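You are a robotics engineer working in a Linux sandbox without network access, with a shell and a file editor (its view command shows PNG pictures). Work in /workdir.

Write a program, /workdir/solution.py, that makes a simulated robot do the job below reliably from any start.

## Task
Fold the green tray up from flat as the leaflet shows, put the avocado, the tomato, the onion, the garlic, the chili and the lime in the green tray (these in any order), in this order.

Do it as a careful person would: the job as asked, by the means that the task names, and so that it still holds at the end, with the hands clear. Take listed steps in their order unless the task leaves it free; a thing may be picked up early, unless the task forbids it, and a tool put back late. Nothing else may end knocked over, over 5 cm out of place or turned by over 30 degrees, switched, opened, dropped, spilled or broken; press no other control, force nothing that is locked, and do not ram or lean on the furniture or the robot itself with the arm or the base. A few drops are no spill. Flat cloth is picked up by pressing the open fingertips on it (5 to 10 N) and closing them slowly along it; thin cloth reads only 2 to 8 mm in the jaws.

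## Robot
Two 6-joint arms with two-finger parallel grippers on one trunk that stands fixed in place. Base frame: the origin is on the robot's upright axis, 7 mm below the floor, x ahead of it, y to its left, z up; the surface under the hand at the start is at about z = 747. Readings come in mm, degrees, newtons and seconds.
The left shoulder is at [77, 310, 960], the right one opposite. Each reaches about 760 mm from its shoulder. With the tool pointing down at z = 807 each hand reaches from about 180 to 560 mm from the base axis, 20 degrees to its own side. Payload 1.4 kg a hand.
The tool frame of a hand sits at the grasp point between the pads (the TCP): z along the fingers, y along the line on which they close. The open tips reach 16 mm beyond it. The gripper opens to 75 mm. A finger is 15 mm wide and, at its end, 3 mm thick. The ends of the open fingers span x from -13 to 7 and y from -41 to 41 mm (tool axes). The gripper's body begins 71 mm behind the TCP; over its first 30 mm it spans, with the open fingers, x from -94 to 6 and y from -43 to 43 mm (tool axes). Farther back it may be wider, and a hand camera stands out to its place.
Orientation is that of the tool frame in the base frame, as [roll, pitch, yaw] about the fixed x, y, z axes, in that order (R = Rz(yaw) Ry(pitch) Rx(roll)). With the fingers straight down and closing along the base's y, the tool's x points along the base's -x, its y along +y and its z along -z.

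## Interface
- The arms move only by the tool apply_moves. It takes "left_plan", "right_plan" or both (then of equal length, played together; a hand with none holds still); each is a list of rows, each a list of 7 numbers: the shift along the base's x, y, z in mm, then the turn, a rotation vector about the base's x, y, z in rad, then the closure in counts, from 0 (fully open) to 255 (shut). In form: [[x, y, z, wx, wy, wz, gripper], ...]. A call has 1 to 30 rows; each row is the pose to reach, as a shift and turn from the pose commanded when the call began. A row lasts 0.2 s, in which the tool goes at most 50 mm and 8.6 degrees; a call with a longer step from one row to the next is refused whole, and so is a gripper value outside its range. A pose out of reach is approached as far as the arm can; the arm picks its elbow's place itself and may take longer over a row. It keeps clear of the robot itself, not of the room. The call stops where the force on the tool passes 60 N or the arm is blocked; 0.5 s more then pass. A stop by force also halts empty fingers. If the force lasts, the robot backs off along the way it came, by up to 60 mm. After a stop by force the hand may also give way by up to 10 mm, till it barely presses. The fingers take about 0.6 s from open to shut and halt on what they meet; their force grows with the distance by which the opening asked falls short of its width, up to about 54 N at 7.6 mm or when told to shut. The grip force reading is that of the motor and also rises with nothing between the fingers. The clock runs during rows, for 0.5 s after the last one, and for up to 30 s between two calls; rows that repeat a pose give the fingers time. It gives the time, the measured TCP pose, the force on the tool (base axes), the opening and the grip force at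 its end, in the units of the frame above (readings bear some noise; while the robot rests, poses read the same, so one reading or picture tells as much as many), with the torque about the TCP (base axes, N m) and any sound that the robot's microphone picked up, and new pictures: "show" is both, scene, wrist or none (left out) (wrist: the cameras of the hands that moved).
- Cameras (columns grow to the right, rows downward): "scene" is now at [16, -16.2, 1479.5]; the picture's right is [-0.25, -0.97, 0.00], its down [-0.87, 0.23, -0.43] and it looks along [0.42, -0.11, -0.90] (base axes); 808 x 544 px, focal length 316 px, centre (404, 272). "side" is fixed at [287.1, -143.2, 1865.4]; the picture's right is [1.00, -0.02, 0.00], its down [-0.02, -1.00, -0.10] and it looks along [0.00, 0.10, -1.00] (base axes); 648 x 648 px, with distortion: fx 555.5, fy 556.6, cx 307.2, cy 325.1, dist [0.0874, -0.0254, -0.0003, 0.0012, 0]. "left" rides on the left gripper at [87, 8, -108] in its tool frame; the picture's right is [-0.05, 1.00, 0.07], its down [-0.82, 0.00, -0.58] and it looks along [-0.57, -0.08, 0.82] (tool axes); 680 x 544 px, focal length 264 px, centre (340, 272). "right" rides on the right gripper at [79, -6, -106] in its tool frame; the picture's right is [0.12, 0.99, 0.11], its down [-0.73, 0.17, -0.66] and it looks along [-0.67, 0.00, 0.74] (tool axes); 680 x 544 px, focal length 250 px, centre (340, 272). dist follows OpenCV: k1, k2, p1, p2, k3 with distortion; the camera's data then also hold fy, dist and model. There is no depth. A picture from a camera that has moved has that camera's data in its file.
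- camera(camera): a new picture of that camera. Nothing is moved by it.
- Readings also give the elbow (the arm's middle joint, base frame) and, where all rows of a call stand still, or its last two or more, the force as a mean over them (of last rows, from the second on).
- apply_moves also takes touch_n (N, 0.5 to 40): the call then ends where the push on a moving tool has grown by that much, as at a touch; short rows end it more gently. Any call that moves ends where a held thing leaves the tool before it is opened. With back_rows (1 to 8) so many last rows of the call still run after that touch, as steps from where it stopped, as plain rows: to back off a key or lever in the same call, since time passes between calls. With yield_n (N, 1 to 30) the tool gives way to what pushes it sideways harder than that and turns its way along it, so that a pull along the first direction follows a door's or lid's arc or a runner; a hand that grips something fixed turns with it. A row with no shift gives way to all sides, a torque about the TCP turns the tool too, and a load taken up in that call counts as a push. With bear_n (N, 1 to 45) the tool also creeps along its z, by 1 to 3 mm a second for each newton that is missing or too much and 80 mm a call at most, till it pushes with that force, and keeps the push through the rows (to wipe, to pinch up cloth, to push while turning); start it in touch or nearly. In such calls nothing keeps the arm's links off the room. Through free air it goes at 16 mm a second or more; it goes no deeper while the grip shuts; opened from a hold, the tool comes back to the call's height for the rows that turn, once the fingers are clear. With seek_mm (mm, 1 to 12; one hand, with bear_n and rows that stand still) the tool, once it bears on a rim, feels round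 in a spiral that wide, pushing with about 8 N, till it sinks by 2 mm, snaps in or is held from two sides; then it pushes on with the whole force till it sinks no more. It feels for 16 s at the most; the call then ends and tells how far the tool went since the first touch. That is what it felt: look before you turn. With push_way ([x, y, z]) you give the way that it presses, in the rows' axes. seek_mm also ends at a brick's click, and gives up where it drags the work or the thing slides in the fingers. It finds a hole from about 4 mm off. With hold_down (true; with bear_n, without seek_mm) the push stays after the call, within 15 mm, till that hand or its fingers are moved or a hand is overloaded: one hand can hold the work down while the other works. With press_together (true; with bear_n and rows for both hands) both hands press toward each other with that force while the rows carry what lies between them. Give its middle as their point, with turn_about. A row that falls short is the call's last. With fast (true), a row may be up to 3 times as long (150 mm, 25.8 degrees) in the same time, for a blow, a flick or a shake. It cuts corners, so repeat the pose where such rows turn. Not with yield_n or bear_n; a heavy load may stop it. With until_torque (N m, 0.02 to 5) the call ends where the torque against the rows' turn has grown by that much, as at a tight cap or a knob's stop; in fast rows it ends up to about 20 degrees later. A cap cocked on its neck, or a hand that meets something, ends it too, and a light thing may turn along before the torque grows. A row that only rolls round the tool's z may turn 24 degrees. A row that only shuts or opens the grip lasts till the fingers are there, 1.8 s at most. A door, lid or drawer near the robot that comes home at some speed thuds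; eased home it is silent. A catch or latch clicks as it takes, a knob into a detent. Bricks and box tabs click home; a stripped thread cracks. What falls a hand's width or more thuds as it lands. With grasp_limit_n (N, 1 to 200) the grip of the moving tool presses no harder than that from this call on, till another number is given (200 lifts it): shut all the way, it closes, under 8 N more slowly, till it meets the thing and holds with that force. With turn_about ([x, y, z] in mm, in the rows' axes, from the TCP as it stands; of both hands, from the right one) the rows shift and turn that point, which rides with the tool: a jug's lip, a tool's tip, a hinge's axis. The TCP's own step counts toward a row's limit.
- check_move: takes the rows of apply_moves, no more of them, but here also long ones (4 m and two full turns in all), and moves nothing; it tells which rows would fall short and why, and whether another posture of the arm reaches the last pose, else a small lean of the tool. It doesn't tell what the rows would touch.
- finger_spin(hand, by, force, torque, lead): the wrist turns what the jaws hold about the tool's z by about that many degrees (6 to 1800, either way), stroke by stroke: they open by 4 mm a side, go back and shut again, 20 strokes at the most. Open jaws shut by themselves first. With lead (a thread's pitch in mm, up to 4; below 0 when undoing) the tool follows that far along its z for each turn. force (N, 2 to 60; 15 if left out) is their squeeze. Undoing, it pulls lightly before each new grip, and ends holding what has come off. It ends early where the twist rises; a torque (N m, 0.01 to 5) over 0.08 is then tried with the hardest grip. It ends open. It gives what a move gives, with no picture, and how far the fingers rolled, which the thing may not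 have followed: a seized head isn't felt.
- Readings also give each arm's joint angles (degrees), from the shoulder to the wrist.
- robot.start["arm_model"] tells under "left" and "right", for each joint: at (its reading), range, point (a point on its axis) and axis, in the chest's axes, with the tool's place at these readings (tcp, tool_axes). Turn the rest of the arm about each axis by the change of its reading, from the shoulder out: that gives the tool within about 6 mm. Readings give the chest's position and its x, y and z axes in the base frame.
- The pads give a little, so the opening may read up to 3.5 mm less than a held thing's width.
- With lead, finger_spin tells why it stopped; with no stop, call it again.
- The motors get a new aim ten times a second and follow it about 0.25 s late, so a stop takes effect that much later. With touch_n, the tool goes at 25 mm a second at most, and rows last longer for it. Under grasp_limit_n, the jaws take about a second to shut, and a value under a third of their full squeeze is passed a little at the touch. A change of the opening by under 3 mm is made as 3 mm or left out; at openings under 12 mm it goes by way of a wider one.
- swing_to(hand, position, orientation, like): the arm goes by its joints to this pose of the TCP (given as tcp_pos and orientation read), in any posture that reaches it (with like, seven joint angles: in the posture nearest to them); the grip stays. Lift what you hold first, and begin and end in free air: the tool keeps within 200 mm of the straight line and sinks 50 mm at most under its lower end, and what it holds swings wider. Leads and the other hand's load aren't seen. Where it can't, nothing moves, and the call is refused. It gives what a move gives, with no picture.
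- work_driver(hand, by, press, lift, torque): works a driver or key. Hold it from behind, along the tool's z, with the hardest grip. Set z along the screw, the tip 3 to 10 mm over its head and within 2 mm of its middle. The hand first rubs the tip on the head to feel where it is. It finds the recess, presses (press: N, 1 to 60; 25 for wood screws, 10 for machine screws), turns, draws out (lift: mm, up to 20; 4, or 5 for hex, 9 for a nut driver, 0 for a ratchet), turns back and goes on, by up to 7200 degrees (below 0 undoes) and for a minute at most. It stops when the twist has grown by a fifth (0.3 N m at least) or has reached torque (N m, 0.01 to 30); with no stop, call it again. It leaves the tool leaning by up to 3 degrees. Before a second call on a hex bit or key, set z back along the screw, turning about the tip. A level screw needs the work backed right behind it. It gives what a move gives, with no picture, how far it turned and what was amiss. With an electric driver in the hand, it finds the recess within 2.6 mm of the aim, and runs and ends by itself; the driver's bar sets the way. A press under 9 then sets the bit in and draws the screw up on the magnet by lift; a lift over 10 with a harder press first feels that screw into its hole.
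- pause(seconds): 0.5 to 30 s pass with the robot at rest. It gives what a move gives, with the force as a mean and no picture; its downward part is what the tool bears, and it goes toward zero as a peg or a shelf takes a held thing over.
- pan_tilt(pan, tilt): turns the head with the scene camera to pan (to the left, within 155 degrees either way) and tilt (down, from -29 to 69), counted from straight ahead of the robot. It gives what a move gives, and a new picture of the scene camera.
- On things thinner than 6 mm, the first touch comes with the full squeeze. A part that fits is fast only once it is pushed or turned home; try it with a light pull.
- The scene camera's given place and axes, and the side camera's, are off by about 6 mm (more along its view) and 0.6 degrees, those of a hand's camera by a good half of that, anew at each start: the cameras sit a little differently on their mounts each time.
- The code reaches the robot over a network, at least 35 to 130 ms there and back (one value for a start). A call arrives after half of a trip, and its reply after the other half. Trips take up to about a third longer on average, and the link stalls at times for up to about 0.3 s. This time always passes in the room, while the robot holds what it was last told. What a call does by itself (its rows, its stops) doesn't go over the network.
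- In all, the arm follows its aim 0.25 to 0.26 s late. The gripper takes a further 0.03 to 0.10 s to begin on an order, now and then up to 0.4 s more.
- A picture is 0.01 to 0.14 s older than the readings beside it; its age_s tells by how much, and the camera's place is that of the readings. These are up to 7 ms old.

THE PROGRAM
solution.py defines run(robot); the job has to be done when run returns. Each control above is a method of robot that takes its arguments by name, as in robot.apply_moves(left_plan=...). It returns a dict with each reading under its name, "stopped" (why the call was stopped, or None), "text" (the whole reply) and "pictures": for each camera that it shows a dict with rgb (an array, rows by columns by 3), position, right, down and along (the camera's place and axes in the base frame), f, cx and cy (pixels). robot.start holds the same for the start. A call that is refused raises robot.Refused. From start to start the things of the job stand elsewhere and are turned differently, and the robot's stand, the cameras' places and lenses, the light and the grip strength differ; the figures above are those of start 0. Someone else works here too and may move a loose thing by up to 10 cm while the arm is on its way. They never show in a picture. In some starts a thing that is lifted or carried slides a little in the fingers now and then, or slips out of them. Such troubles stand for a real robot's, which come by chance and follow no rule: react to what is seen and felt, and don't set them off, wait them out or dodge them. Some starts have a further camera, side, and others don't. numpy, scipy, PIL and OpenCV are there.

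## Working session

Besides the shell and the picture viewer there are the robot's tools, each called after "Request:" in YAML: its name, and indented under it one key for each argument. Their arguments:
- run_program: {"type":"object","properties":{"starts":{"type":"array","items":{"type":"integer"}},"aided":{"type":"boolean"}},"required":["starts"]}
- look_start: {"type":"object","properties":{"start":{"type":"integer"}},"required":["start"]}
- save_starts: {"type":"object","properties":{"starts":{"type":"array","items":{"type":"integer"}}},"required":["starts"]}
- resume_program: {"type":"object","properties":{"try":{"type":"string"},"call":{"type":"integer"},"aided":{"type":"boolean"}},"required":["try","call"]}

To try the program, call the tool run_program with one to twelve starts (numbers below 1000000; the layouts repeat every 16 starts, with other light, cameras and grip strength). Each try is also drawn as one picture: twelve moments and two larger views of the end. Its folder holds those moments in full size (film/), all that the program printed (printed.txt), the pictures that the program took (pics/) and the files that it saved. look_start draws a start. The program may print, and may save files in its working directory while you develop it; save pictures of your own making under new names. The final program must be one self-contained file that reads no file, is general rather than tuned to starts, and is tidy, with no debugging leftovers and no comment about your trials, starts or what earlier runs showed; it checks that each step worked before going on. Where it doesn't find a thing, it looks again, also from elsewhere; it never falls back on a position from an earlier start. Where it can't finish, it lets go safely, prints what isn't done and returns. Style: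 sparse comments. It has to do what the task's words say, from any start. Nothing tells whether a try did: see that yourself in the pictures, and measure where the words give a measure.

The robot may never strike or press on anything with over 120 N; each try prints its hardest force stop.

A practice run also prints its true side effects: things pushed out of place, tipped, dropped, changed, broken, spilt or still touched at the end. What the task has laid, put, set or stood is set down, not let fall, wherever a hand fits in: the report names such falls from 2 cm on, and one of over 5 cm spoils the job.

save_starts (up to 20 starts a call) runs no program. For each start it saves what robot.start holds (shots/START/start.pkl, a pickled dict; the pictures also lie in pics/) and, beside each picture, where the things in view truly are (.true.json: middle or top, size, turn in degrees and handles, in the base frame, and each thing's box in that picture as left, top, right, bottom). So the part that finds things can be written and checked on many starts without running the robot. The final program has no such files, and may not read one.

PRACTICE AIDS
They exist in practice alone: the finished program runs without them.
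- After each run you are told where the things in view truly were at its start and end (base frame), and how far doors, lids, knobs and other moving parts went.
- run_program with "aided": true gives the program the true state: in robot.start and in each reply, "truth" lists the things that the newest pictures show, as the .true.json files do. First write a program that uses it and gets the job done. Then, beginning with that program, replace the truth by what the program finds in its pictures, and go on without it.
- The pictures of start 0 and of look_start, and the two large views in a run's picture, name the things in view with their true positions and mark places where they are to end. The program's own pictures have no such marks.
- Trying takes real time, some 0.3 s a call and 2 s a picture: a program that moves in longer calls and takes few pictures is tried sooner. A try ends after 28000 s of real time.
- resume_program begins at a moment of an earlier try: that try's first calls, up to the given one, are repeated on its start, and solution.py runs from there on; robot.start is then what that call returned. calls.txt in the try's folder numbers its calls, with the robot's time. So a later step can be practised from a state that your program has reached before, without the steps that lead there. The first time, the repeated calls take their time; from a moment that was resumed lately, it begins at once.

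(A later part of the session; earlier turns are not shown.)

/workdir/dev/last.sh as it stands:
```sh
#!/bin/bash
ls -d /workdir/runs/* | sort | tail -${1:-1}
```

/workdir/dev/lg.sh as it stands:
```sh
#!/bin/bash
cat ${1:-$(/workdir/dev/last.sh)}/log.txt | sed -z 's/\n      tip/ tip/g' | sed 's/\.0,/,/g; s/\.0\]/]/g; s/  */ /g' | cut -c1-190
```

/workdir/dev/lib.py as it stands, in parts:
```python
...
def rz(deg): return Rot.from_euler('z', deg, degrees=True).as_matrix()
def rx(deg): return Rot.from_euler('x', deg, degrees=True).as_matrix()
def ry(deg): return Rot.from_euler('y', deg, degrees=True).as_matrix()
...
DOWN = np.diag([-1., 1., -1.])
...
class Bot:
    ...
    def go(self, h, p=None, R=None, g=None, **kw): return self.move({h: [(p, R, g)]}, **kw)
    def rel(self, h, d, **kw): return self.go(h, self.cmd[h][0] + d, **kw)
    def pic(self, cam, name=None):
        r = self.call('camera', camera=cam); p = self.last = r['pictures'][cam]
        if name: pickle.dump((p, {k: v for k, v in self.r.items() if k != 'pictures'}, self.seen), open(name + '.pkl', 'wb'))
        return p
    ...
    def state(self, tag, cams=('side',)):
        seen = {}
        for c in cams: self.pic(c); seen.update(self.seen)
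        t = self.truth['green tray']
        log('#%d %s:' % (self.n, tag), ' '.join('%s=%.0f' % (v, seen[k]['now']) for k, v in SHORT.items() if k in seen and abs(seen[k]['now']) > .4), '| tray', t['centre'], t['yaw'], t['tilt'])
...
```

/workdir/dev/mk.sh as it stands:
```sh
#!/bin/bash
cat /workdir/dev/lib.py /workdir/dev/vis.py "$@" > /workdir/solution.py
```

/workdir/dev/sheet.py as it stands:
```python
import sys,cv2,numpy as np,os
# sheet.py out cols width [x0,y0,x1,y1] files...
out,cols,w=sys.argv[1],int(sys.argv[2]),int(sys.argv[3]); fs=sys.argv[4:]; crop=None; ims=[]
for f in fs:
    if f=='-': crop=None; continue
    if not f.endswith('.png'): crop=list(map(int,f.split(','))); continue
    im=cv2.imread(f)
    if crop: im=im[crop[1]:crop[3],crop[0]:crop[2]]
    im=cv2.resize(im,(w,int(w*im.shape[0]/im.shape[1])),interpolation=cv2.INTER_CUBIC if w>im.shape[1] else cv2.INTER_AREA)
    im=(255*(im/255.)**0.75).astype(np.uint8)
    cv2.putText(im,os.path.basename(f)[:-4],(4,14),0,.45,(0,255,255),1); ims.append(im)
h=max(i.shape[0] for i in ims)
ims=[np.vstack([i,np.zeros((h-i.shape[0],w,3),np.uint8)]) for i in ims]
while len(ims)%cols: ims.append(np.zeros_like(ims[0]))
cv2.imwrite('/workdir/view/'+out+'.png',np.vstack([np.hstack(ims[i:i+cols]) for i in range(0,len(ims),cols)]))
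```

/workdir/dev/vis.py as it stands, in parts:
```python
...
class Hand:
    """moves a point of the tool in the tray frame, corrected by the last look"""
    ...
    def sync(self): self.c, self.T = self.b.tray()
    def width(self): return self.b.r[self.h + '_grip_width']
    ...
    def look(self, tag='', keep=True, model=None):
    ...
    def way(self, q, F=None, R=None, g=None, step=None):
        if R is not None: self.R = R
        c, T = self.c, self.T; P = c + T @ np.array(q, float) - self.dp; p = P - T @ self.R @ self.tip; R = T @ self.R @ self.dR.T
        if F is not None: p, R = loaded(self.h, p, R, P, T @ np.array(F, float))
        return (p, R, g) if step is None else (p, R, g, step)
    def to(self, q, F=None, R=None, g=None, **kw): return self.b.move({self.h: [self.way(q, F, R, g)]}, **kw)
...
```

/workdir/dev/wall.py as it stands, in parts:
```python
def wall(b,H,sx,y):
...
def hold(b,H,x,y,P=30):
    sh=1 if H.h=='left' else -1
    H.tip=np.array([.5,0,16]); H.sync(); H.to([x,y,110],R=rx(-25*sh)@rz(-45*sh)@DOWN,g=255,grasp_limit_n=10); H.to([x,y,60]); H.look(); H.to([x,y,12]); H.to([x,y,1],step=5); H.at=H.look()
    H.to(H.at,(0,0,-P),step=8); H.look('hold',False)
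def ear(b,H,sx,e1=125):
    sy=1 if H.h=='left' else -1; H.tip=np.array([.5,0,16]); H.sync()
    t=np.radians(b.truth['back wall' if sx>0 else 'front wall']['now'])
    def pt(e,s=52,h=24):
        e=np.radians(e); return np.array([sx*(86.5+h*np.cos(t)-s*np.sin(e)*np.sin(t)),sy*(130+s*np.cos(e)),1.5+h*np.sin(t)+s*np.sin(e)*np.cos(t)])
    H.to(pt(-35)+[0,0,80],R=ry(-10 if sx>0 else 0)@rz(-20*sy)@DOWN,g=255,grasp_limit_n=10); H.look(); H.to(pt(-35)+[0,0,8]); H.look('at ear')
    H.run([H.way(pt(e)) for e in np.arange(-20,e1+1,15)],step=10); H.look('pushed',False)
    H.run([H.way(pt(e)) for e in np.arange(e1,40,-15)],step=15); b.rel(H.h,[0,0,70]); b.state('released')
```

Request:
resume_program:
  try: "029_start0"
  call: 57
  aided: true

```text
start 0: the program crashed; ended at 151 s after 39 calls; force stops 0; side effects: kit tray is still touched; kit tray front is still touched; picture: runs/030_start0/film.png
truly, at the start (base frame, mm): green tray middle [370.0, -15.0, 748.0], turned -85.0 degrees; avocado middle [597.0, 242.0, 775.0], turned 74.0 degrees; green tray inside top [374.0, -14.0, 750.0], turned -85.0 degrees; tomato middle [350.0, -342.0, 767.0], turned -90.0 degrees; onion middle [455.0, -477.0, 772.0], turned -125.0 degrees; garlic middle [223.0, -307.0, 768.0], turned -151.0 degrees; chili middle [387.0, 342.0, 758.0], turned -102.0 degrees; lime middle [492.0, 311.0, 770.0], turned 25.0 degrees; green tray right front ear middle [272.0, -192.0, 748.0], turned to 0.0 degrees (shut 90.0, open 0.0); green tray right outer wall middle [383.0, -174.0, 748.0], turned to 0.0 degrees (shut 90.0, open 0.0); green tray right wall top middle [385.0, -204.0, 748.0], turned to 0.0 degrees (shut 90.0, open 0.0); green tray front wall middle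 [257.0, -24.0, 748.0], turned to 0.0 degrees (shut 90.0, open 0.0); green tray right inner wall middle [388.0, -233.0, 748.0], turned to 0.0 degrees (shut 90.0, open 0.0); green tray left inner wall middle [352.0, 204.0, 748.0], turned to 0.0 degrees (shut 90.0, open 0.0); green tray right back ear middle [495.0, -174.0, 748.0], turned to 0.0 degrees (shut 90.0, open 0.0); green tray left wall top middle [354.0, 175.0, 748.0], turned to 0.0 degrees (shut 90.0, open 0.0)
truly, at the end (base frame, mm): green tray middle [372.0, -12.0, 748.0], turned -86.0 degrees; avocado middle [597.0, 242.0, 775.0], turned 74.0 degrees; green tray inside top [376.0, -11.0, 750.0], turned -86.0 degrees; tomato middle [350.0, -342.0, 767.0], turned -90.0 degrees; onion middle [455.0, -477.0, 772.0], turned -125.0 degrees; garlic middle [223.0, -307.0, 768.0], turned -151.0 degrees; chili middle [387.0, 342.0, 758.0], turned -102.0 degrees; lime middle [492.0, 311.0, 770.0], turned 25.0 degrees; green tray front wall middle [293.0, -17.0, 774.0], turned to 104.4 degrees (shut 90.0, open 0.0); green tray left front ear middle [281.0, 152.0, 773.0], turned to -0.1 degrees (shut 90.0, open 0.0); green tray left outer wall middle [362.0, 148.0, 748.0], turned to 0.0 degrees (shut 90.0, open 0.0); green tray left wall top middle [359.0, 178.0, 748.0], turned to -0.0 degrees (shut 90.0, open 0.0); green tray left inner wall middle [357.0, 207.0, 748.0], turned to -0.0 degrees (shut 90.0, open 0.0); green tray back wall middle [468.0, -5.0, 773.0], turned to 68.8 degrees (shut 90.0, open 0.0); green tray left back ear middle [456.0, 164.0, 772.0], turned to -0.2 degrees (shut 90.0, open 0.0); green tray right front ear middle [304.0, -186.0, 773.0], turned to -0.2 degrees (shut 90.0, open 0.0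)
truly, parts that move: green tray right front ear turns from 90 (shut) to 0 (open) degrees: 0 at the start, -0.2 to 0.2 on the way, -0.2 at the end; green tray right outer wall turns from 90 (shut) to 0 (open) degrees: 0 at the start, 0 to 0.1 on the way, 0 at the end; green tray right wall top turns from 90 (shut) to 0 (open) degrees: 0 at the start, 0 to 0 on the way, -0 at the end; green tray front wall turns from 90 (shut) to 0 (open) degrees: 0 at the start, 0 to 128.9 on the way, 104.4 at the end; green tray right inner wall turns from 90 (shut) to 0 (open) degrees: 0 at the start, 0 to 0 on the way, -0 at the end; green tray left inner wall turns from 90 (shut) to 0 (open) degrees: 0 at the start, 0 to 0 on the way, -0 at the end; green tray right back ear turns from 90 (shut) to 0 (open) degrees: 0 at the start, 0 to 0 on the way, 0 at the end; green tray left wall top turns from 90 (shut) to 0 (open) degrees: 0 at the start, 0 to 0 on the way, -0 at the end
Traceback (most recent call last):
  File "solution.py", line 304, in run
    wall(b,L,-1,60)
    ~~~~^^^^^^^^^^^
  File "solution.py", line 279, in wall
    assert H.width()>20
           ^^^^^^^^^^^^
AssertionError
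```

```bash
cd /workdir; dev/lg.sh; tail -n 2 $(dev/last.sh)/calls.txt
```

```text
resumed /workdir/runs/029_start0/state.pk
#10 roll 18 w70: F=28 B=70 | tray [378, -9, 748] -83.0 0 tip [-64.1 60.1 0.8] tilt [ 0. -15.5] 37 F [-4. -0.4 30.8]
#20 roll 30 w58: F=45 B=69 | tray [384, -10, 748] -83.0 0 tip [-73.2 60.3 -7.9] tilt [ -1. -26.] 13 F [-5.8 -0.1 25.8]
#30 roll 45 w28: F=83 B=69 | tray [388, -10, 748] -83.0 0 tip [-86.8 59.6 -1. ] tilt [ -2.2 -39.8] 10 F [ 1.7 -1.7 33.6]
 #32 stopped in row 1 (left hand): the held thing left the tool; the commanded pose is now the measured one
95 148.4 s apply_moves
96 151.2 s apply_moves
```

```bash
cd /workdir; cat > dev/e20.py <<'EOF'
def run(robot):
    b=Bot(robot); b.pic('side'); R=Hand(b,'right'); L=Hand(b,'left')
    b.rel('left',[0,0,90]); b.state('y')
    hold(b,L,0,20)
    ear(b,R,1); ear(b,R,-1); b.state('x',['side','scene','left','right'])
EOF
dev/mk.sh dev/wall.py dev/e20.py; python3 dev/dry.py 0
```

```text
dry ok; ['!! margin left -3.5788511349840064', '!! margin left -0.9232877239690538']
```

Request:
resume_program:
  try: "030_start0"
  call: 92
  aided: true

```text
start 0: the program ran to its end; ended at 179 s after 33 calls; force stops 0; side effects: kit tray is still touched; picture: runs/031_start0/film.png
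truly, at the start (base frame, mm): green tray middle [370.0, -15.0, 748.0], turned -85.0 degrees; avocado middle [597.0, 242.0, 775.0], turned 74.0 degrees; green tray inside top [374.0, -14.0, 750.0], turned -85.0 degrees; tomato middle [350.0, -342.0, 767.0], turned -90.0 degrees; onion middle [455.0, -477.0, 772.0], turned -125.0 degrees; garlic middle [223.0, -307.0, 768.0], turned -151.0 degrees; chili middle [387.0, 342.0, 758.0], turned -102.0 degrees; lime middle [492.0, 311.0, 770.0], turned 25.0 degrees; green tray right front ear middle [272.0, -192.0, 748.0], turned to 0.0 degrees (shut 90.0, open 0.0); green tray right outer wall middle [383.0, -174.0, 748.0], turned to 0.0 degrees (shut 90.0, open 0.0); green tray right wall top middle [385.0, -204.0, 748.0], turned to 0.0 degrees (shut 90.0, open 0.0); green tray front wall middle [257.0, -24.0, 748.0], turned to 0.0 degrees (shut 90.0, open 0.0); green tray right inner wall middle [388.0, -233.0, 748.0], turned to 0.0 degrees (shut 90.0, open 0.0); green tray left inner wall middle [352.0, 204.0, 748.0], turned to 0.0 degrees (shut 90.0, open 0.0); green tray right back ear middle [495.0, -174.0, 748.0], turned to 0.0 degrees (shut 90.0, open 0.0); green tray left wall top middle [354.0, 175.0, 748.0], turned to 0.0 degrees (shut 90.0, open 0.0)
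truly, at the end (base frame, mm): green tray middle [386.0, -10.0, 748.0], turned -84.0 degrees; avocado middle [597.0, 242.0, 775.0], turned 74.0 degrees; green tray inside top [390.0, -9.0, 750.0], turned -84.0 degrees; tomato middle [350.0, -342.0, 767.0], turned -90.0 degrees; onion middle [455.0, -477.0, 772.0], turned -125.0 degrees; garlic middle [223.0, -307.0, 768.0], turned -151.0 degrees; chili middle [387.0, 342.0, 758.0], turned -102.0 degrees; lime middle [492.0, 311.0, 770.0], turned 25.0 degrees; green tray back wall middle [481.0, 0.0, 773.0], turned to 69.9 degrees (shut 90.0, open 0.0); green tray right front ear middle [307.0, -187.0, 772.0], turned to 1.8 degrees (shut 90.0, open 0.0); green tray front wall middle [289.0, -19.0, 773.0], turned to 66.5 degrees (shut 90.0, open 0.0); green tray left outer wall middle [370.0, 150.0, 749.0], turned to 0.3 degrees (shut 90.0, open 0.0); green tray right outer wall middle [401.0, -169.0, 748.0], turned to 0.0 degrees (shut 90.0, open 0.0); green tray right wall top middle [404.0, -199.0, 748.0], turned to -0.2 degrees (shut 90.0, open 0.0); green tray right back ear middle [460.0, -147.0, 785.0], turned to 69.0 degrees (shut 90.0, open 0.0); green tray right inner wall middle [407.0, -228.0, 748.0], turned to 0.2 degrees (shut 90.0, open 0.0)
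truly, parts that move: green tray right front ear turns from 90 (shut) to 0 (open) degrees: 0 at the start, -2.2 to 15.1 on the way, 1.8 at the end; green tray right outer wall turns from 90 (shut) to 0 (open) degrees: 0 at the start, -1.5 to 0.2 on the way, 0 at the end; green tray right wall top turns from 90 (shut) to 0 (open) degrees: 0 at the start, -0.3 to 0.5 on the way, -0.2 at the end; green tray front wall turns from 90 (shut) to 0 (open) degrees: 0 at the start, 0 to 128.9 on the way, 66.5 at the end; green tray right inner wall turns from 90 (shut) to 0 (open) degrees: 0 at the start, 0 to 0.8 on the way, 0.2 at the end; green tray left inner wall turns from 90 (shut) to 0 (open) degrees: 0 at the start, 0 to 0 on the way, -0 at the end; green tray right back ear turns from 90 (shut) to 0 (open) degrees: 0 at the start, -0.1 to 133.5 on the way, 69 at the end; green tray left wall top turns from 90 (shut) to 0 (open) degrees: 0 at the start, 0 to 0 on the way, -0 at the end
```

```bash
cd /workdir; dev/lg.sh; tail -n 2 $(dev/last.sh)/calls.txt; python3 dev/sheet.py a 2 640 $(ls $(dev/last.sh)/pics/*.png | tail -n 4)
```

```text
#3 y: F=66 B=69 | tray [386, -9, 748] -85.0 0
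#11 hold w0: F=66 B=69 | tray [386, -10, 748] -84.0 0 tip [ 4.1 34.6 6. ] tilt [-15.3 -19.8] 67 F [ 1.2 0.8 35. ]
#15 at ear w1: F=66 B=69 Ri=0 | tray [386, -10, 748] -84.0 0 tip [ 124. -171.5 20.8] tilt [-9.3 -4.8] 32 F [-0.2 0. 0.9]
#17 pushed w1: F=66 B=78 rb=134 Ri=0 | tray [386, -10, 748] -84.0 0 tip [ 60.1 -109.9 40.9] tilt [-9.9 -5.3] 35 F [-1.5 -2.4 0.6]
#20 released: F=66 B=70 rb=69 Ri=0 | tray [386, -10, 748] -84.0 0
#24 at ear w0: F=37 B=70 rf=-2 Ri=0 | tray [386, -10, 748] -84.0 0 tip [-144.3 -172.2 23.7] tilt [3.9 2.5] 126 F [-3.8 3.2 7.2]
#26 pushed w0: F=99 B=70 rf=15 rb=69 Ro=-2 Rt=0 Ri=1 | tray [386, -10, 749] -84.0 0 tip [ -87.7 -135.7 50.4] tilt [10.4 -2.9] 78 F [-10.3 -8.5 2.7]
#29 released: F=66 B=70 rf=2 rb=69 | tray [386, -10, 748] -84.0 0
#33 x: F=66 B=70 rf=2 rb=69 | tray [386, -10, 748] -84.0 0
124 178.9 s camera
125 178.9 s camera
```

View /workdir/view/a.png

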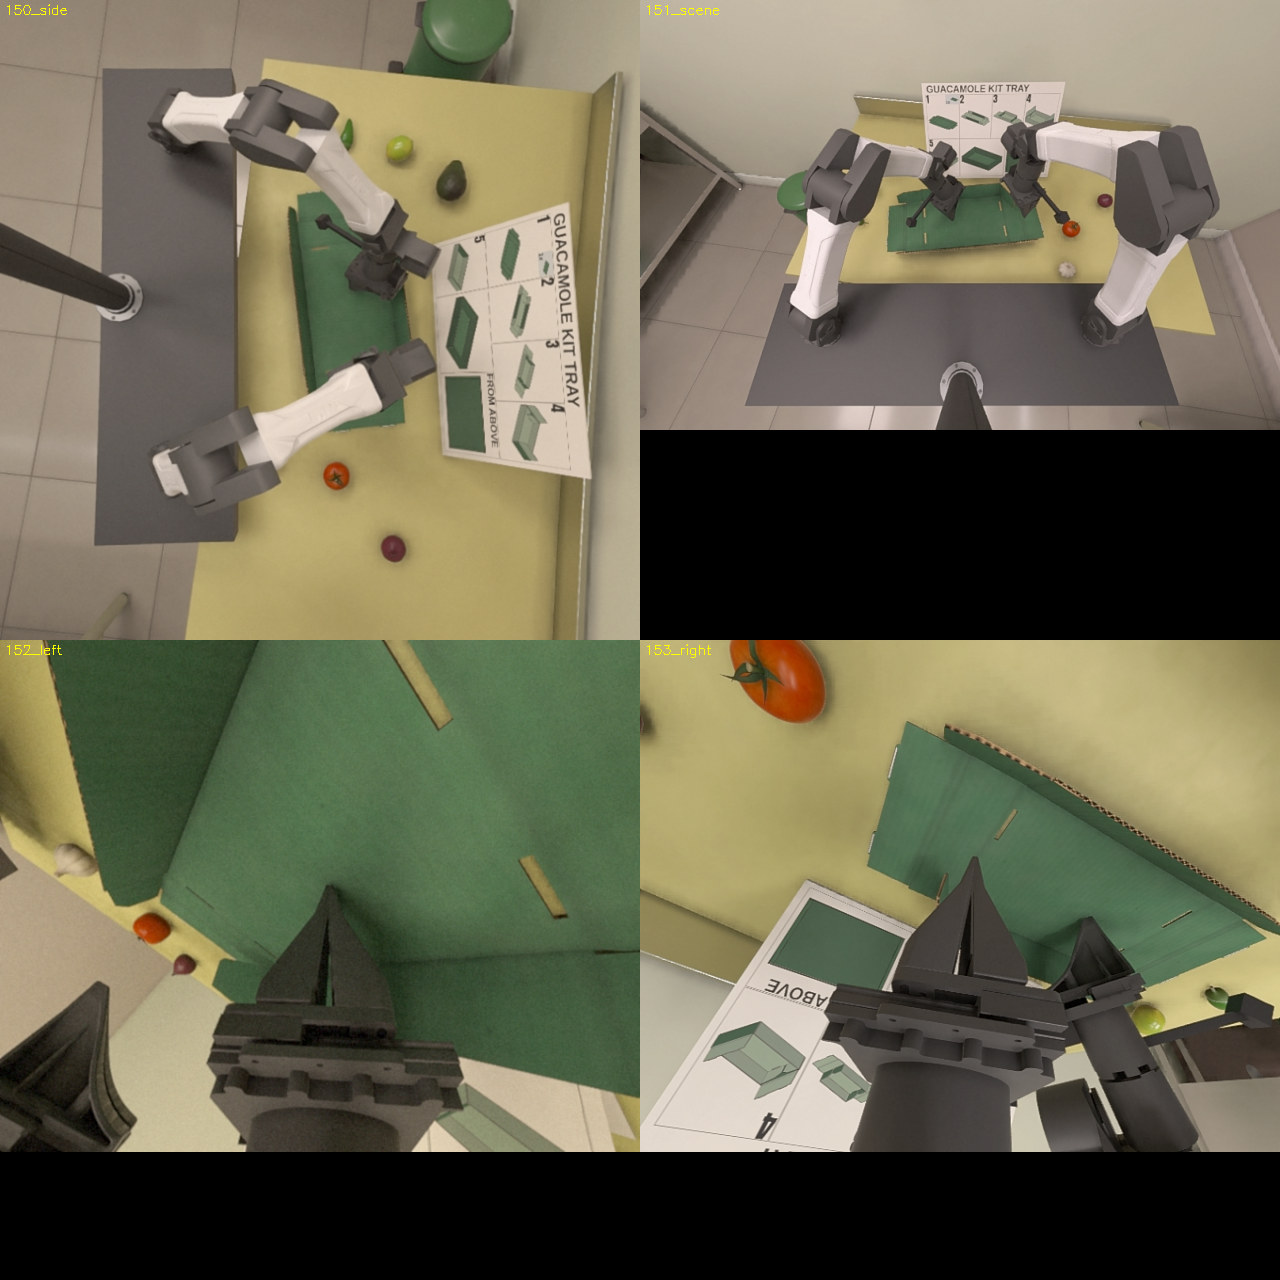

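```bash
cd /workdir; python3 - <<'EOF'
s=open('/workdir/dev/wall.py').read()
s=s.replace("R=ry(-10 if sx>0 else 0)@rz(-20*sy)@DOWN,","R=rx(-20*sy)@rz(-90*sy)@DOWN,").replace("e1=125","e1=130")
s+='''
def flap(b,H,x=0):
    sy=1 if H.h=='left' else -1; tip=lambda d: np.array([.5,-sy*d,16]); roll=lambda a: rx(sy*a)@DOWN
    pt=lambda u,z: np.array([x,sy*(133.3-u),z])
    H.tip=tip(0); H.sync(); H.to(pt(-90,110),R=roll(-2.3),g=0); H.look(); H.to(pt(-90,14)); H.look(); H.to(pt(-79,10)); H.to(pt(-79,-1),step=5); s=H.look('plant')
    P=24; H.tip=tip(15); s=s+[0,-sy*15,.6]
    H.to(s,(0,0,-P),step=8); b.go(H.h,g=255,grasp_limit_n=14); assert H.width()>20
    w=H.width(); H.tip=tip(w/2+2); s=s+[0,sy*(15-w/2-2),.5]; F=(0,-sy*.1*P,-P)
    H.run([H.way(s,F,roll(k)) for k in np.linspace(0,20,4)],step=8,turn=3); H.look('roll20',False); H.tip=tip(H.width()/2+2)
    H.run([H.way(s,F,roll(k)) for k in np.linspace(20,35,3)],step=8,turn=3); H.look('roll35',False); H.tip=tip(H.width()/2+2)
    H.run([H.way(s,F,roll(k)) for k in np.linspace(35,0,4)],step=8,turn=3); H.look('back',False)
'''
open('/workdir/dev/wall.py','w').write(s)
EOF
cat > dev/e20.py <<'EOF'
def run(robot):
    b=Bot(robot); b.pic('side'); R=Hand(b,'right'); L=Hand(b,'left')
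    b.rel('left',[0,0,70]); hold(b,L,0,60)
    ear(b,R,-1); flap(b,R); b.state('x',['side','scene','left','right'])
EOF
sed -i 's/R=rx(-25\*sh)@rz(-45\*sh)@DOWN/R=rx(-22*sh)@rz(-90*sh)@DOWN/' dev/wall.py
dev/mk.sh dev/wall.py dev/e20.py; python3 dev/dry.py 0
```

```text
dry ok; []
```

Request:
resume_program:
  try: "031_start0"
  call: 112
  aided: true

```text
start 0: the program ran to its end; ended at 210 s after 38 calls; force stops 0; side effects: kit tray is still touched; kit tray right side is still touched; kit tray right back ear is still touched; picture: runs/032_start0/film.png
truly, at the start (base frame, mm): green tray middle [370.0, -15.0, 748.0], turned -85.0 degrees; avocado middle [597.0, 242.0, 775.0], turned 74.0 degrees; green tray inside top [374.0, -14.0, 750.0], turned -85.0 degrees; tomato middle [350.0, -342.0, 767.0], turned -90.0 degrees; onion middle [455.0, -477.0, 772.0], turned -125.0 degrees; garlic middle [223.0, -307.0, 768.0], turned -151.0 degrees; chili middle [387.0, 342.0, 758.0], turned -102.0 degrees; lime middle [492.0, 311.0, 770.0], turned 25.0 degrees; green tray right front ear middle [272.0, -192.0, 748.0], turned to 0.0 degrees (shut 90.0, open 0.0); green tray right outer wall middle [383.0, -174.0, 748.0], turned to 0.0 degrees (shut 90.0, open 0.0); green tray right wall top middle [385.0, -204.0, 748.0], turned to 0.0 degrees (shut 90.0, open 0.0); green tray front wall middle [257.0, -24.0, 748.0], turned to 0.0 degrees (shut 90.0, open 0.0); green tray right inner wall middle [388.0, -233.0, 748.0], turned to 0.0 degrees (shut 90.0, open 0.0); green tray left inner wall middle [352.0, 204.0, 748.0], turned to 0.0 degrees (shut 90.0, open 0.0); green tray right back ear middle [495.0, -174.0, 748.0], turned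 to 0.0 degrees (shut 90.0, open 0.0); green tray left wall top middle [354.0, 175.0, 748.0], turned to 0.0 degrees (shut 90.0, open 0.0)
truly, at the end (base frame, mm): green tray middle [382.0, -3.0, 748.0], turned -84.0 degrees; avocado middle [597.0, 242.0, 775.0], turned 74.0 degrees; green tray inside top [386.0, -3.0, 750.0], turned -84.0 degrees; tomato middle [350.0, -342.0, 767.0], turned -90.0 degrees; onion middle [455.0, -477.0, 772.0], turned -125.0 degrees; garlic middle [223.0, -307.0, 768.0], turned -151.0 degrees; chili middle [387.0, 342.0, 758.0], turned -102.0 degrees; lime middle [492.0, 311.0, 770.0], turned 25.0 degrees; green tray right outer wall middle [398.0, -163.0, 748.0], turned to -0.0 degrees (shut 90.0, open 0.0); green tray right wall top middle [401.0, -192.0, 748.0], turned to 0.4 degrees (shut 90.0, open 0.0); green tray right inner wall middle [404.0, -222.0, 749.0], turned to 0.5 degrees (shut 90.0, open 0.0); green tray right front ear middle [334.0, -151.0, 787.0], turned to 72.4 degrees (shut 90.0, open 0.0); green tray right back ear middle [456.0, -140.0, 785.0], turned to 70.5 degrees (shut 90.0, open 0.0); green tray left outer wall middle [367.0, 156.0, 748.0], turned to 0.0 degrees (shut 90.0, open 0.0); green tray left wall top middle [364.0, 186.0, 748.0], turned to -0.0 degrees (shut 90.0, open 0.0); green tray back wall middle [478.0, 6.0, 773.0], turned to 70.0 degrees (shut 90.0, open 0.0)
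truly, parts that move: green tray right front ear turns from 90 (shut) to 0 (open) degrees: 0 at the start, -0.1 to 140.5 on the way, 72.4 at the end; green tray right outer wall turns from 90 (shut) to 0 (open) degrees: 0 at the start, 0 to 0.2 on the way, -0 at the end; green tray right wall top turns from 90 (shut) to 0 (open) degrees: 0 at the start, -0.1 to 0.4 on the way, 0.4 at the end; green tray front wall turns from 90 (shut) to 0 (open) degrees: 0 at the start, 0 to 68.6 on the way, 65.3 at the end; green tray right inner wall turns from 90 (shut) to 0 (open) degrees: 0 at the start, 0 to 0.5 on the way, 0.5 at the end; green tray left inner wall turns from 90 (shut) to 0 (open) degrees: 0 at the start, 0 to 0 on the way, -0 at the end; green tray right back ear turns from 90 (shut) to 0 (open) degrees: 0 at the start, -0.1 to 133.5 on the way, 70.5 at the end; green tray left wall top turns from 90 (shut) to 0 (open) degrees: 0 at the start, 0 to 0 on the way, -0 at the end
```

```bash
cd /workdir; dev/lg.sh; tail -n 1 $(dev/last.sh)/calls.txt; python3 dev/sheet.py a 2 640 $(ls $(dev/last.sh)/pics/*.png | tail -n 2)
```

```text
resumed /workdir/runs/031_start0/state.pk
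#10 hold w0: F=66 B=70 rb=69 | tray [382, -3, 748] -84.0 0 tip [-4.5 70.6 2.8] tilt [-23.8 -3.8] 26 F [ 1.2 -0.7 45.3]
#14 at ear w1: F=66 B=70 | tray [382, -3, 748] -84.0 0 tip [-124.6 -171. 16.3] tilt [-20.3 -0.2] 109 F [-2.3 -0.1 0.8]
#16 pushed w1: F=68 B=70 rf=140 | tray [382, -3, 748] -84.0 0 tip [-60.2 -99.8 40.6] tilt [-19.7 -0.2] 52 F [-0.7 -1.7 1.5]
#19 released: F=65 B=70 rf=72 | tray [382, -3, 748] -84.0 0
#26 plant w75: B=70 rf=72 rb=69 Ri=0 | tray [382, -3, 748] -84.0 0 tip [ -0.1 -212. 5.1] tilt [-0.5 1.7] 66 F [-0.5 0.8 12.9]
#30 roll20 w41: B=73 rf=72 rb=76 Ri=0 | tray [382, -3, 748] -84.0 0 tip [ -6.5 -162.2 -0.1] tilt [ 0.2 -16.9] 59 F [ 0. 1. 24.1]
#32 roll35 w0: B=82 rf=72 rb=86 Ri=0 | tray [382, -3, 748] -84.0 0 tip [ -9.8 -160.9 -6.5] tilt [ -1.3 -32. ] 67 F [-13.3 -3.6 25.6]
#34 back w0: B=70 rf=72 rb=70 Ri=0 | tray [382, -3, 748] -84.0 0 tip [ -8.4 -167.3 4.4] tilt [0.9 1.4] 65 F [-1.2 -1.4 29.1]
#38 x: B=70 rf=72 rb=70 Ri=0 | tray [382, -3, 748] -84.0 0
150 210.2 s camera
```

```bash
cd /workdir; python3 dev/sheet.py a 2 680 $(ls runs/032_start0/pics/*right.png | tail -n 7 | head -n 4)
```

```text
(no output)
```

View /workdir/view/a.png

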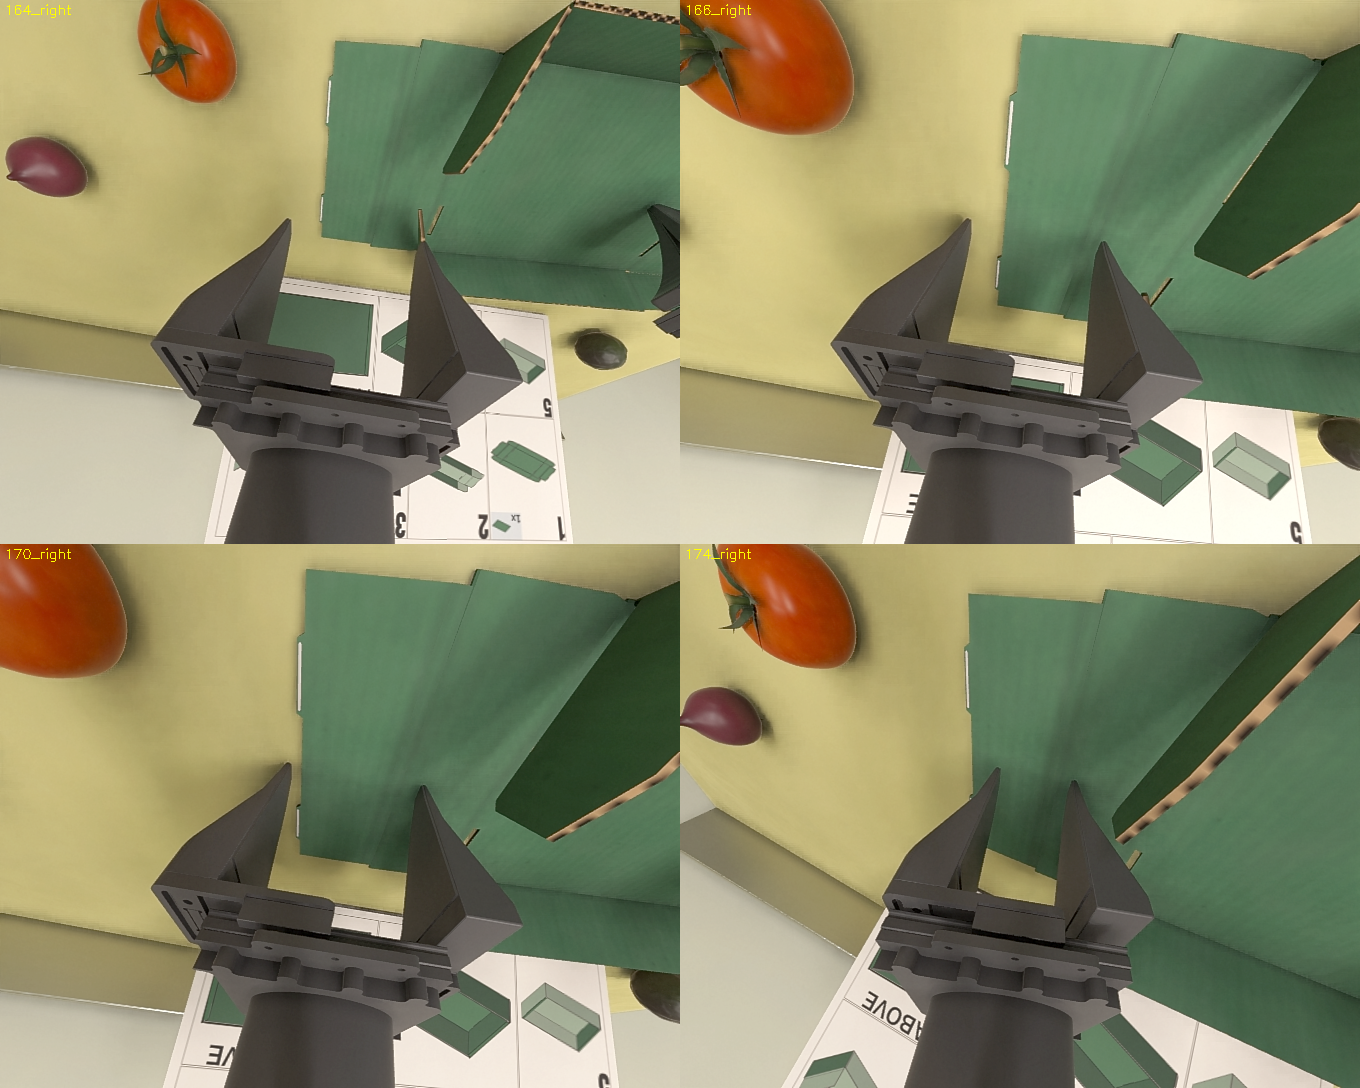

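```bash
cd /workdir; python3 - <<'EOF'
s=open('/workdir/dev/wall.py').read()
s=s[:s.index('def flap')]+'''def flap(b,H,x=-8):
    sy=1 if H.h=='left' else -1; tip=lambda d: np.array([.5,-sy*d,16]); roll=lambda a: rx(sy*a)@DOWN
    pt=lambda u,z: np.array([x,sy*(133.3-u),z])
    H.tip=tip(0); H.sync(); H.to(pt(-90,14),R=roll(-4.5),g=0); H.look(); H.to(pt(-80,10)); H.to(pt(-80,-1),step=5); s=H.look('plant')
    P=28; H.tip=tip(12); s=s+[0,-sy*12,.6]
    H.to(s,(0,0,-P),roll(-3.5),step=8); b.go(H.h,g=255,grasp_limit_n=16); H.look('sq',False); assert H.width()>20
    w=H.width(); H.tip=tip(w/2+2); s=s+[0,sy*(12-w/2-2),.5]; F=(0,-sy*.1*P,-P)
    H.run([H.way(s,F,roll(k)) for k in np.linspace(0,20,4)],step=8,turn=3); H.look('roll20',False); H.tip=tip(H.width()/2+2)
    H.run([H.way(s,F,roll(k)) for k in np.linspace(20,30,3)],step=8,turn=3); H.look('roll30',False); H.tip=tip(H.width()/2+2)
    b.go(H.h,g=255,grasp_limit_n=40); H.look('hard',False); H.tip=tip(H.width()/2+2)
    H.run([H.way(s,F,roll(k)) for k in np.linspace(30,0,4)],step=8,turn=3); H.look('back',False)
'''
open('/workdir/dev/wall.py','w').write(s)
EOF
cat > dev/e20.py <<'EOF'
def run(robot):
    b=Bot(robot); b.pic('side'); R=Hand(b,'right'); L=Hand(b,'left')
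    flap(b,R); b.state('x',['left'])
EOF
dev/mk.sh dev/wall.py dev/e20.py; python3 dev/dry.py 0; sed -n 132,138p runs/032_start0/calls.txt
```

```text
dry ok; []
132 191.2 s apply_moves
133 191.3 s camera
134 192.8 s apply_moves
135 192.8 s camera
136 193.7 s apply_moves
137 194.9 s apply_moves
138 195.0 s camera
```

Request:
resume_program:
  try: "032_start0"
  call: 135
  aided: true

```text
start 0: the program ran to its end; ended at 212 s after 18 calls; force stops 0; side effects: kit tray is still touched; kit tray right side is still touched; picture: runs/033_start0/film.png
truly, at the start (base frame, mm): green tray middle [370.0, -15.0, 748.0], turned -85.0 degrees; avocado middle [597.0, 242.0, 775.0], turned 74.0 degrees; green tray inside top [374.0, -14.0, 750.0], turned -85.0 degrees; tomato middle [350.0, -342.0, 767.0], turned -90.0 degrees; onion middle [455.0, -477.0, 772.0], turned -125.0 degrees; garlic middle [223.0, -307.0, 768.0], turned -151.0 degrees; chili middle [387.0, 342.0, 758.0], turned -102.0 degrees; lime middle [492.0, 311.0, 770.0], turned 25.0 degrees; green tray right front ear middle [272.0, -192.0, 748.0], turned to 0.0 degrees (shut 90.0, open 0.0); green tray right outer wall middle [383.0, -174.0, 748.0], turned to 0.0 degrees (shut 90.0, open 0.0); green tray right wall top middle [385.0, -204.0, 748.0], turned to 0.0 degrees (shut 90.0, open 0.0); green tray front wall middle [257.0, -24.0, 748.0], turned to 0.0 degrees (shut 90.0, open 0.0); green tray right inner wall middle [388.0, -233.0, 748.0], turned to 0.0 degrees (shut 90.0, open 0.0); green tray left inner wall middle [352.0, 204.0, 748.0], turned to 0.0 degrees (shut 90.0, open 0.0); green tray right back ear middle [495.0, -174.0, 748.0], turned to 0.0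 degrees (shut 90.0, open 0.0); green tray left wall top middle [354.0, 175.0, 748.0], turned to 0.0 degrees (shut 90.0, open 0.0)
truly, at the end (base frame, mm): green tray middle [382.0, -3.0, 748.0], turned -84.0 degrees; avocado middle [597.0, 242.0, 775.0], turned 74.0 degrees; green tray inside top [386.0, -3.0, 750.0], turned -84.0 degrees; tomato middle [350.0, -342.0, 767.0], turned -90.0 degrees; onion middle [455.0, -477.0, 772.0], turned -125.0 degrees; garlic middle [223.0, -307.0, 768.0], turned -151.0 degrees; chili middle [387.0, 342.0, 758.0], turned -102.0 degrees; lime middle [492.0, 311.0, 770.0], turned 25.0 degrees; green tray right wall top middle [401.0, -192.0, 748.0], turned to 1.3 degrees (shut 90.0, open 0.0); green tray right outer wall middle [398.0, -163.0, 748.0], turned to -0.1 degrees (shut 90.0, open 0.0); green tray right inner wall middle [404.0, -222.0, 749.0], turned to 0.9 degrees (shut 90.0, open 0.0); green tray right front ear middle [333.0, -151.0, 787.0], turned to 72.4 degrees (shut 90.0, open 0.0); green tray left outer wall middle [367.0, 156.0, 748.0], turned to 0.0 degrees (shut 90.0, open 0.0); green tray right back ear middle [457.0, -141.0, 785.0], turned to 69.1 degrees (shut 90.0, open 0.0); green tray left wall top middle [364.0, 186.0, 748.0], turned to -0.0 degrees (shut 90.0, open 0.0); green tray back wall middle [478.0, 6.0, 773.0], turned to 70.1 degrees (shut 90.0, open 0.0)
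truly, parts that move: green tray right front ear turns from 90 (shut) to 0 (open) degrees: 0 at the start, 0 to 140.5 on the way, 72.4 at the end; green tray right outer wall turns from 90 (shut) to 0 (open) degrees: 0 at the start, -0.1 to 0.2 on the way, -0.1 at the end; green tray right wall top turns from 90 (shut) to 0 (open) degrees: 0 at the start, -0.1 to 1.7 on the way, 1.3 at the end; green tray front wall turns from 90 (shut) to 0 (open) degrees: 0 at the start, 0 to 68.6 on the way, 65.3 at the end; green tray right inner wall turns from 90 (shut) to 0 (open) degrees: 0 at the start, 0 to 0.9 on the way, 0.9 at the end; green tray left inner wall turns from 90 (shut) to 0 (open) degrees: 0 at the start, 0 to 0 on the way, -0 at the end; green tray right back ear turns from 90 (shut) to 0 (open) degrees: 0 at the start, 0 to 78.2 on the way, 69.1 at the end; green tray left wall top turns from 90 (shut) to 0 (open) degrees: 0 at the start, 0 to 0 on the way, -0 at the end
```

```bash
cd /workdir; dev/lg.sh; tail -n 1 $(dev/last.sh)/calls.txt
```

```text
#6 plant w75: B=70 rf=72 rb=69 Ri=0 | tray [382, -3, 748] -84.0 0 tip [ -8. -213.4 8.2] tilt [0.4 3.2] 72 F [ 1.1 0.6 18.1]
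#9 sq w66: B=70 rf=72 rb=69 Ri=0 | tray [382, -3, 748] -84.0 0 tip [ -7.8 -205.4 6.6] tilt [-0.2 1.3] 77 F [ 0.9 1.6 31.4]
#11 roll20 w36: B=71 rf=72 rb=72 Rt=2 Ri=1 | tray [382, -3, 748] -84.0 0 tip [ -5.7 -168.8 2.6] tilt [ -0.9 -18.2] 11 F [-2.6 -1.5 29.2]
#13 roll30 w0: B=79 rf=72 rb=78 Rt=1 Ri=1 | tray [382, -3, 748] -84.0 0 tip [ -9. -168. 0.7] tilt [ -1.6 -28.1] 25 F [-9.1 -2.9 30.3]
#15 hard w0: B=79 rf=72 rb=78 Rt=1 Ri=1 | tray [382, -3, 748] -84.0 0 tip [ -9.7 -183.9 9.1] tilt [ -1.6 -28.1] 25 F [-8.2 -2.8 29.4]
#17 back w0: B=70 rf=72 rb=69 Rt=1 Ri=1 | tray [382, -3, 748] -84.0 0 tip [ -11.2 -176.5 1.8] tilt [2. 0.7] 11 F [ 0.6 -2. 32.8]
#18 x: B=70 rf=72 rb=69 Rt=1 Ri=1 | tray [382, -3, 748] -84.0 0
153 212.0 s camera
```

```bash
cd /workdir; sed -i 's/P=28; H.tip=tip(12); s=s+\[0,-sy\*12,.6\]/P=32; H.tip=tip(20); s=s+[0,-sy*20,.8]/; s/sy\*(12-w/sy*(20-w/; s/roll(-4.5)/roll(-3.5)/; s/(0,0,-P),roll(-3.5)/(0,0,-P),roll(-3)/' dev/wall.py
cat > dev/e20.py <<'EOF'
def run(robot):
    b=Bot(robot); b.pic('side'); R=Hand(b,'right'); L=Hand(b,'left')
    L.to([-4,70,20],R=rx(-22)@rz(-90)@DOWN)
    flap(b,R); b.state('x',['left'])
EOF
dev/mk.sh dev/wall.py dev/e20.py; python3 dev/dry.py 0
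```

```text
dry ok; []
```

Request:
resume_program:
  try: "032_start0"
  call: 135
  aided: true

```text
start 0: the program ran to its end; ended at 213 s after 19 calls; force stops 0; side effects: kit tray is still touched; kit tray right side is still touched; picture: runs/034_start0/film.png
truly, at the start (base frame, mm): green tray middle [370.0, -15.0, 748.0], turned -85.0 degrees; avocado middle [597.0, 242.0, 775.0], turned 74.0 degrees; green tray inside top [374.0, -14.0, 750.0], turned -85.0 degrees; tomato middle [350.0, -342.0, 767.0], turned -90.0 degrees; onion middle [455.0, -477.0, 772.0], turned -125.0 degrees; garlic middle [223.0, -307.0, 768.0], turned -151.0 degrees; chili middle [387.0, 342.0, 758.0], turned -102.0 degrees; lime middle [492.0, 311.0, 770.0], turned 25.0 degrees; green tray right front ear middle [272.0, -192.0, 748.0], turned to 0.0 degrees (shut 90.0, open 0.0); green tray right outer wall middle [383.0, -174.0, 748.0], turned to 0.0 degrees (shut 90.0, open 0.0); green tray right wall top middle [385.0, -204.0, 748.0], turned to 0.0 degrees (shut 90.0, open 0.0); green tray front wall middle [257.0, -24.0, 748.0], turned to 0.0 degrees (shut 90.0, open 0.0); green tray right inner wall middle [388.0, -233.0, 748.0], turned to 0.0 degrees (shut 90.0, open 0.0); green tray left inner wall middle [352.0, 204.0, 748.0], turned to 0.0 degrees (shut 90.0, open 0.0); green tray right back ear middle [495.0, -174.0, 748.0], turned to 0.0 degrees (shut 90.0, open 0.0); green tray left wall top middle [354.0, 175.0, 748.0], turned to 0.0 degrees (shut 90.0, open 0.0)
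truly, at the end (base frame, mm): green tray middle [380.0, 0.0, 748.0], turned -84.0 degrees; avocado middle [597.0, 242.0, 775.0], turned 74.0 degrees; green tray inside top [384.0, 1.0, 750.0], turned -84.0 degrees; tomato middle [350.0, -342.0, 767.0], turned -90.0 degrees; onion middle [455.0, -477.0, 772.0], turned -125.0 degrees; garlic middle [223.0, -307.0, 768.0], turned -151.0 degrees; chili middle [387.0, 342.0, 758.0], turned -102.0 degrees; lime middle [492.0, 311.0, 770.0], turned 25.0 degrees; green tray right wall top middle [399.0, -189.0, 748.0], turned to 0.5 degrees (shut 90.0, open 0.0); green tray right outer wall middle [396.0, -159.0, 748.0], turned to -0.1 degrees (shut 90.0, open 0.0); green tray right inner wall middle [401.0, -218.0, 749.0], turned to 0.5 degrees (shut 90.0, open 0.0); green tray right front ear middle [331.0, -147.0, 787.0], turned to 72.3 degrees (shut 90.0, open 0.0); green tray right back ear middle [454.0, -137.0, 785.0], turned to 69.1 degrees (shut 90.0, open 0.0); green tray left outer wall middle [364.0, 160.0, 748.0], turned to 0.0 degrees (shut 90.0, open 0.0); green tray left wall top middle [361.0, 189.0, 748.0], turned to -0.0 degrees (shut 90.0, open 0.0); green tray back wall middle [475.0, 10.0, 773.0], turned to 70.1 degrees (shut 90.0, open 0.0)
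truly, parts that move: green tray right front ear turns from 90 (shut) to 0 (open) degrees: 0 at the start, 0 to 72.4 on the way, 72.3 at the end; green tray right outer wall turns from 90 (shut) to 0 (open) degrees: 0 at the start, -0.1 to 0.1 on the way, -0.1 at the end; green tray right wall top turns from 90 (shut) to 0 (open) degrees: 0 at the start, -0.1 to 0.5 on the way, 0.5 at the end; green tray front wall turns from 90 (shut) to 0 (open) degrees: 0 at the start, 0 to 0 on the way, 0 at the end; green tray right inner wall turns from 90 (shut) to 0 (open) degrees: 0 at the start, 0 to 0.5 on the way, 0.5 at the end; green tray left inner wall turns from 90 (shut) to 0 (open) degrees: 0 at the start, 0 to 0 on the way, 0 at the end; green tray right back ear turns from 90 (shut) to 0 (open) degrees: 0 at the start, 0 to 86 on the way, 69.1 at the end; green tray left wall top turns from 90 (shut) to 0 (open) degrees: 0 at the start, 0 to 0 on the way, -0 at the end
```

```bash
cd /workdir; dev/lg.sh; tail -n 1 $(dev/last.sh)/calls.txt
```

```text
resumed /workdir/runs/033_start0/state.pk
#7 plant w75: B=70 rf=72 rb=69 Ri=0 | tray [380, 0, 748] -84.0 0 tip [ -8.3 -213.9 7. ] tilt [-0.1 3.2] 69 F [-0.8 0.1 17.9]
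#10 sq w74: B=70 rf=72 rb=69 Ri=0 | tray [380, 0, 748] -84.0 0 tip [ -8.4 -194. 5.4] tilt [-0.9 1.5] 65 F [ 0.2 2.6 37. ]
#12 roll20 w45: B=73 rf=72 rb=79 Rt=0 Ri=0 | tray [380, 0, 748] -84.0 0 tip [ -6.4 -167.5 0.9] tilt [ -0.7 -18.1] 38 F [-0.8 0.1 33.3]
#14 roll30 w0: B=79 rf=72 rb=86 Rt=0 Ri=0 | tray [380, 0, 748] -84.0 0 tip [ -8.8 -155.2 -8.2] tilt [ -2.5 -26.1] 65 F [-4.7 0.4 31.9]
#16 hard w0: B=79 rf=72 rb=86 Rt=0 Ri=0 | tray [380, 0, 748] -84.0 0 tip [ -10.7 -175.2 1.7] tilt [ -2.5 -26.1] 65 F [-3.5 0.6 31.8]
#18 back w0: B=70 rf=72 rb=69 Rt=0 Ri=0 | tray [380, 0, 748] -84.0 0 tip [ -13.1 -172.5 4.1] tilt [ 0.1 -0.5] 61 F [ 1.1 -1.8 34. ]
#19 x: B=70 rf=72 rb=69 Rt=0 Ri=0 | tray [380, 0, 748] -84.0 0
154 212.7 s camera
```

```bash
cd /workdir; python3 - <<'EOF'
s=open('/workdir/dev/wall.py').read()
s=s.replace("H.to(s,(0,0,-P),roll(-3),step=8); b.go(H.h,g=255,grasp_limit_n=16)","H.to(s,(0,0,-P),roll(-3),step=8); b.go(H.h,g=40,grasp_limit_n=200); b.go(H.h,g=255,grasp_limit_n=18)")
open('/workdir/dev/wall.py','w').write(s)
EOF
cat > dev/e20.py <<'EOF'
def run(robot):
    b=Bot(robot); b.pic('side'); R=Hand(b,'right'); L=Hand(b,'left')
    flap(b,R); b.state('x',['left'])
EOF
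dev/mk.sh dev/wall.py dev/e20.py; python3 dev/dry.py 0
```

```text
dry ok; []
```

Request:
resume_program:
  try: "034_start0"
  call: 137
  aided: true

```text
start 0: the program ran to its end; ended at 214 s after 19 calls; force stops 0; side effects: kit tray is still touched; kit tray right inner is still touched; picture: runs/035_start0/film.png
truly, at the start (base frame, mm): green tray middle [370.0, -15.0, 748.0], turned -85.0 degrees; avocado middle [597.0, 242.0, 775.0], turned 74.0 degrees; green tray inside top [374.0, -14.0, 750.0], turned -85.0 degrees; tomato middle [350.0, -342.0, 767.0], turned -90.0 degrees; onion middle [455.0, -477.0, 772.0], turned -125.0 degrees; garlic middle [223.0, -307.0, 768.0], turned -151.0 degrees; chili middle [387.0, 342.0, 758.0], turned -102.0 degrees; lime middle [492.0, 311.0, 770.0], turned 25.0 degrees; green tray right front ear middle [272.0, -192.0, 748.0], turned to 0.0 degrees (shut 90.0, open 0.0); green tray right outer wall middle [383.0, -174.0, 748.0], turned to 0.0 degrees (shut 90.0, open 0.0); green tray right wall top middle [385.0, -204.0, 748.0], turned to 0.0 degrees (shut 90.0, open 0.0); green tray front wall middle [257.0, -24.0, 748.0], turned to 0.0 degrees (shut 90.0, open 0.0); green tray right inner wall middle [388.0, -233.0, 748.0], turned to 0.0 degrees (shut 90.0, open 0.0); green tray left inner wall middle [352.0, 204.0, 748.0], turned to 0.0 degrees (shut 90.0, open 0.0); green tray right back ear middle [495.0, -174.0, 748.0], turned to 0.0 degrees (shut 90.0, open 0.0); green tray left wall top middle [354.0, 175.0, 748.0], turned to 0.0 degrees (shut 90.0, open 0.0)
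truly, at the end (base frame, mm): green tray middle [380.0, 1.0, 748.0], turned -84.0 degrees; avocado middle [597.0, 242.0, 775.0], turned 74.0 degrees; green tray inside top [384.0, 1.0, 750.0], turned -84.0 degrees; tomato middle [350.0, -342.0, 767.0], turned -90.0 degrees; onion middle [455.0, -477.0, 772.0], turned -125.0 degrees; garlic middle [223.0, -307.0, 768.0], turned -151.0 degrees; chili middle [387.0, 342.0, 758.0], turned -102.0 degrees; lime middle [492.0, 311.0, 770.0], turned 25.0 degrees; green tray right inner wall middle [401.0, -217.0, 752.0], turned to 9.0 degrees (shut 90.0, open 0.0); green tray right wall top middle [398.0, -188.0, 748.0], turned to -1.7 degrees (shut 90.0, open 0.0); green tray right outer wall middle [395.0, -158.0, 748.0], turned to 0.0 degrees (shut 90.0, open 0.0); green tray left outer wall middle [364.0, 160.0, 748.0], turned to 0.1 degrees (shut 90.0, open 0.0); green tray right back ear middle [455.0, -137.0, 785.0], turned to 67.7 degrees (shut 90.0, open 0.0); green tray right front ear middle [331.0, -147.0, 787.0], turned to 72.2 degrees (shut 90.0, open 0.0); green tray left wall top middle [361.0, 190.0, 749.0], turned to -0.0 degrees (shut 90.0, open 0.0); green tray back wall middle [475.0, 10.0, 773.0], turned to 70.1 degrees (shut 90.0, open 0.0)
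truly, parts that move: green tray right front ear turns from 90 (shut) to 0 (open) degrees: 0 at the start, 0 to 72.4 on the way, 72.2 at the end; green tray right outer wall turns from 90 (shut) to 0 (open) degrees: 0 at the start, -0.1 to 0.1 on the way, 0 at the end; green tray right wall top turns from 90 (shut) to 0 (open) degrees: 0 at the start, -1.7 to 12.1 on the way, -1.7 at the end; green tray front wall turns from 90 (shut) to 0 (open) degrees: 0 at the start, 0 to 0 on the way, 0 at the end; green tray right inner wall turns from 90 (shut) to 0 (open) degrees: 0 at the start, 0 to 34.7 on the way, 9 at the end; green tray left inner wall turns from 90 (shut) to 0 (open) degrees: 0 at the start, 0 to 0 on the way, 0 at the end; green tray right back ear turns from 90 (shut) to 0 (open) degrees: 0 at the start, 0 to 75.1 on the way, 67.7 at the end; green tray left wall top turns from 90 (shut) to 0 (open) degrees: 0 at the start, 0 to 0 on the way, -0 at the end
```

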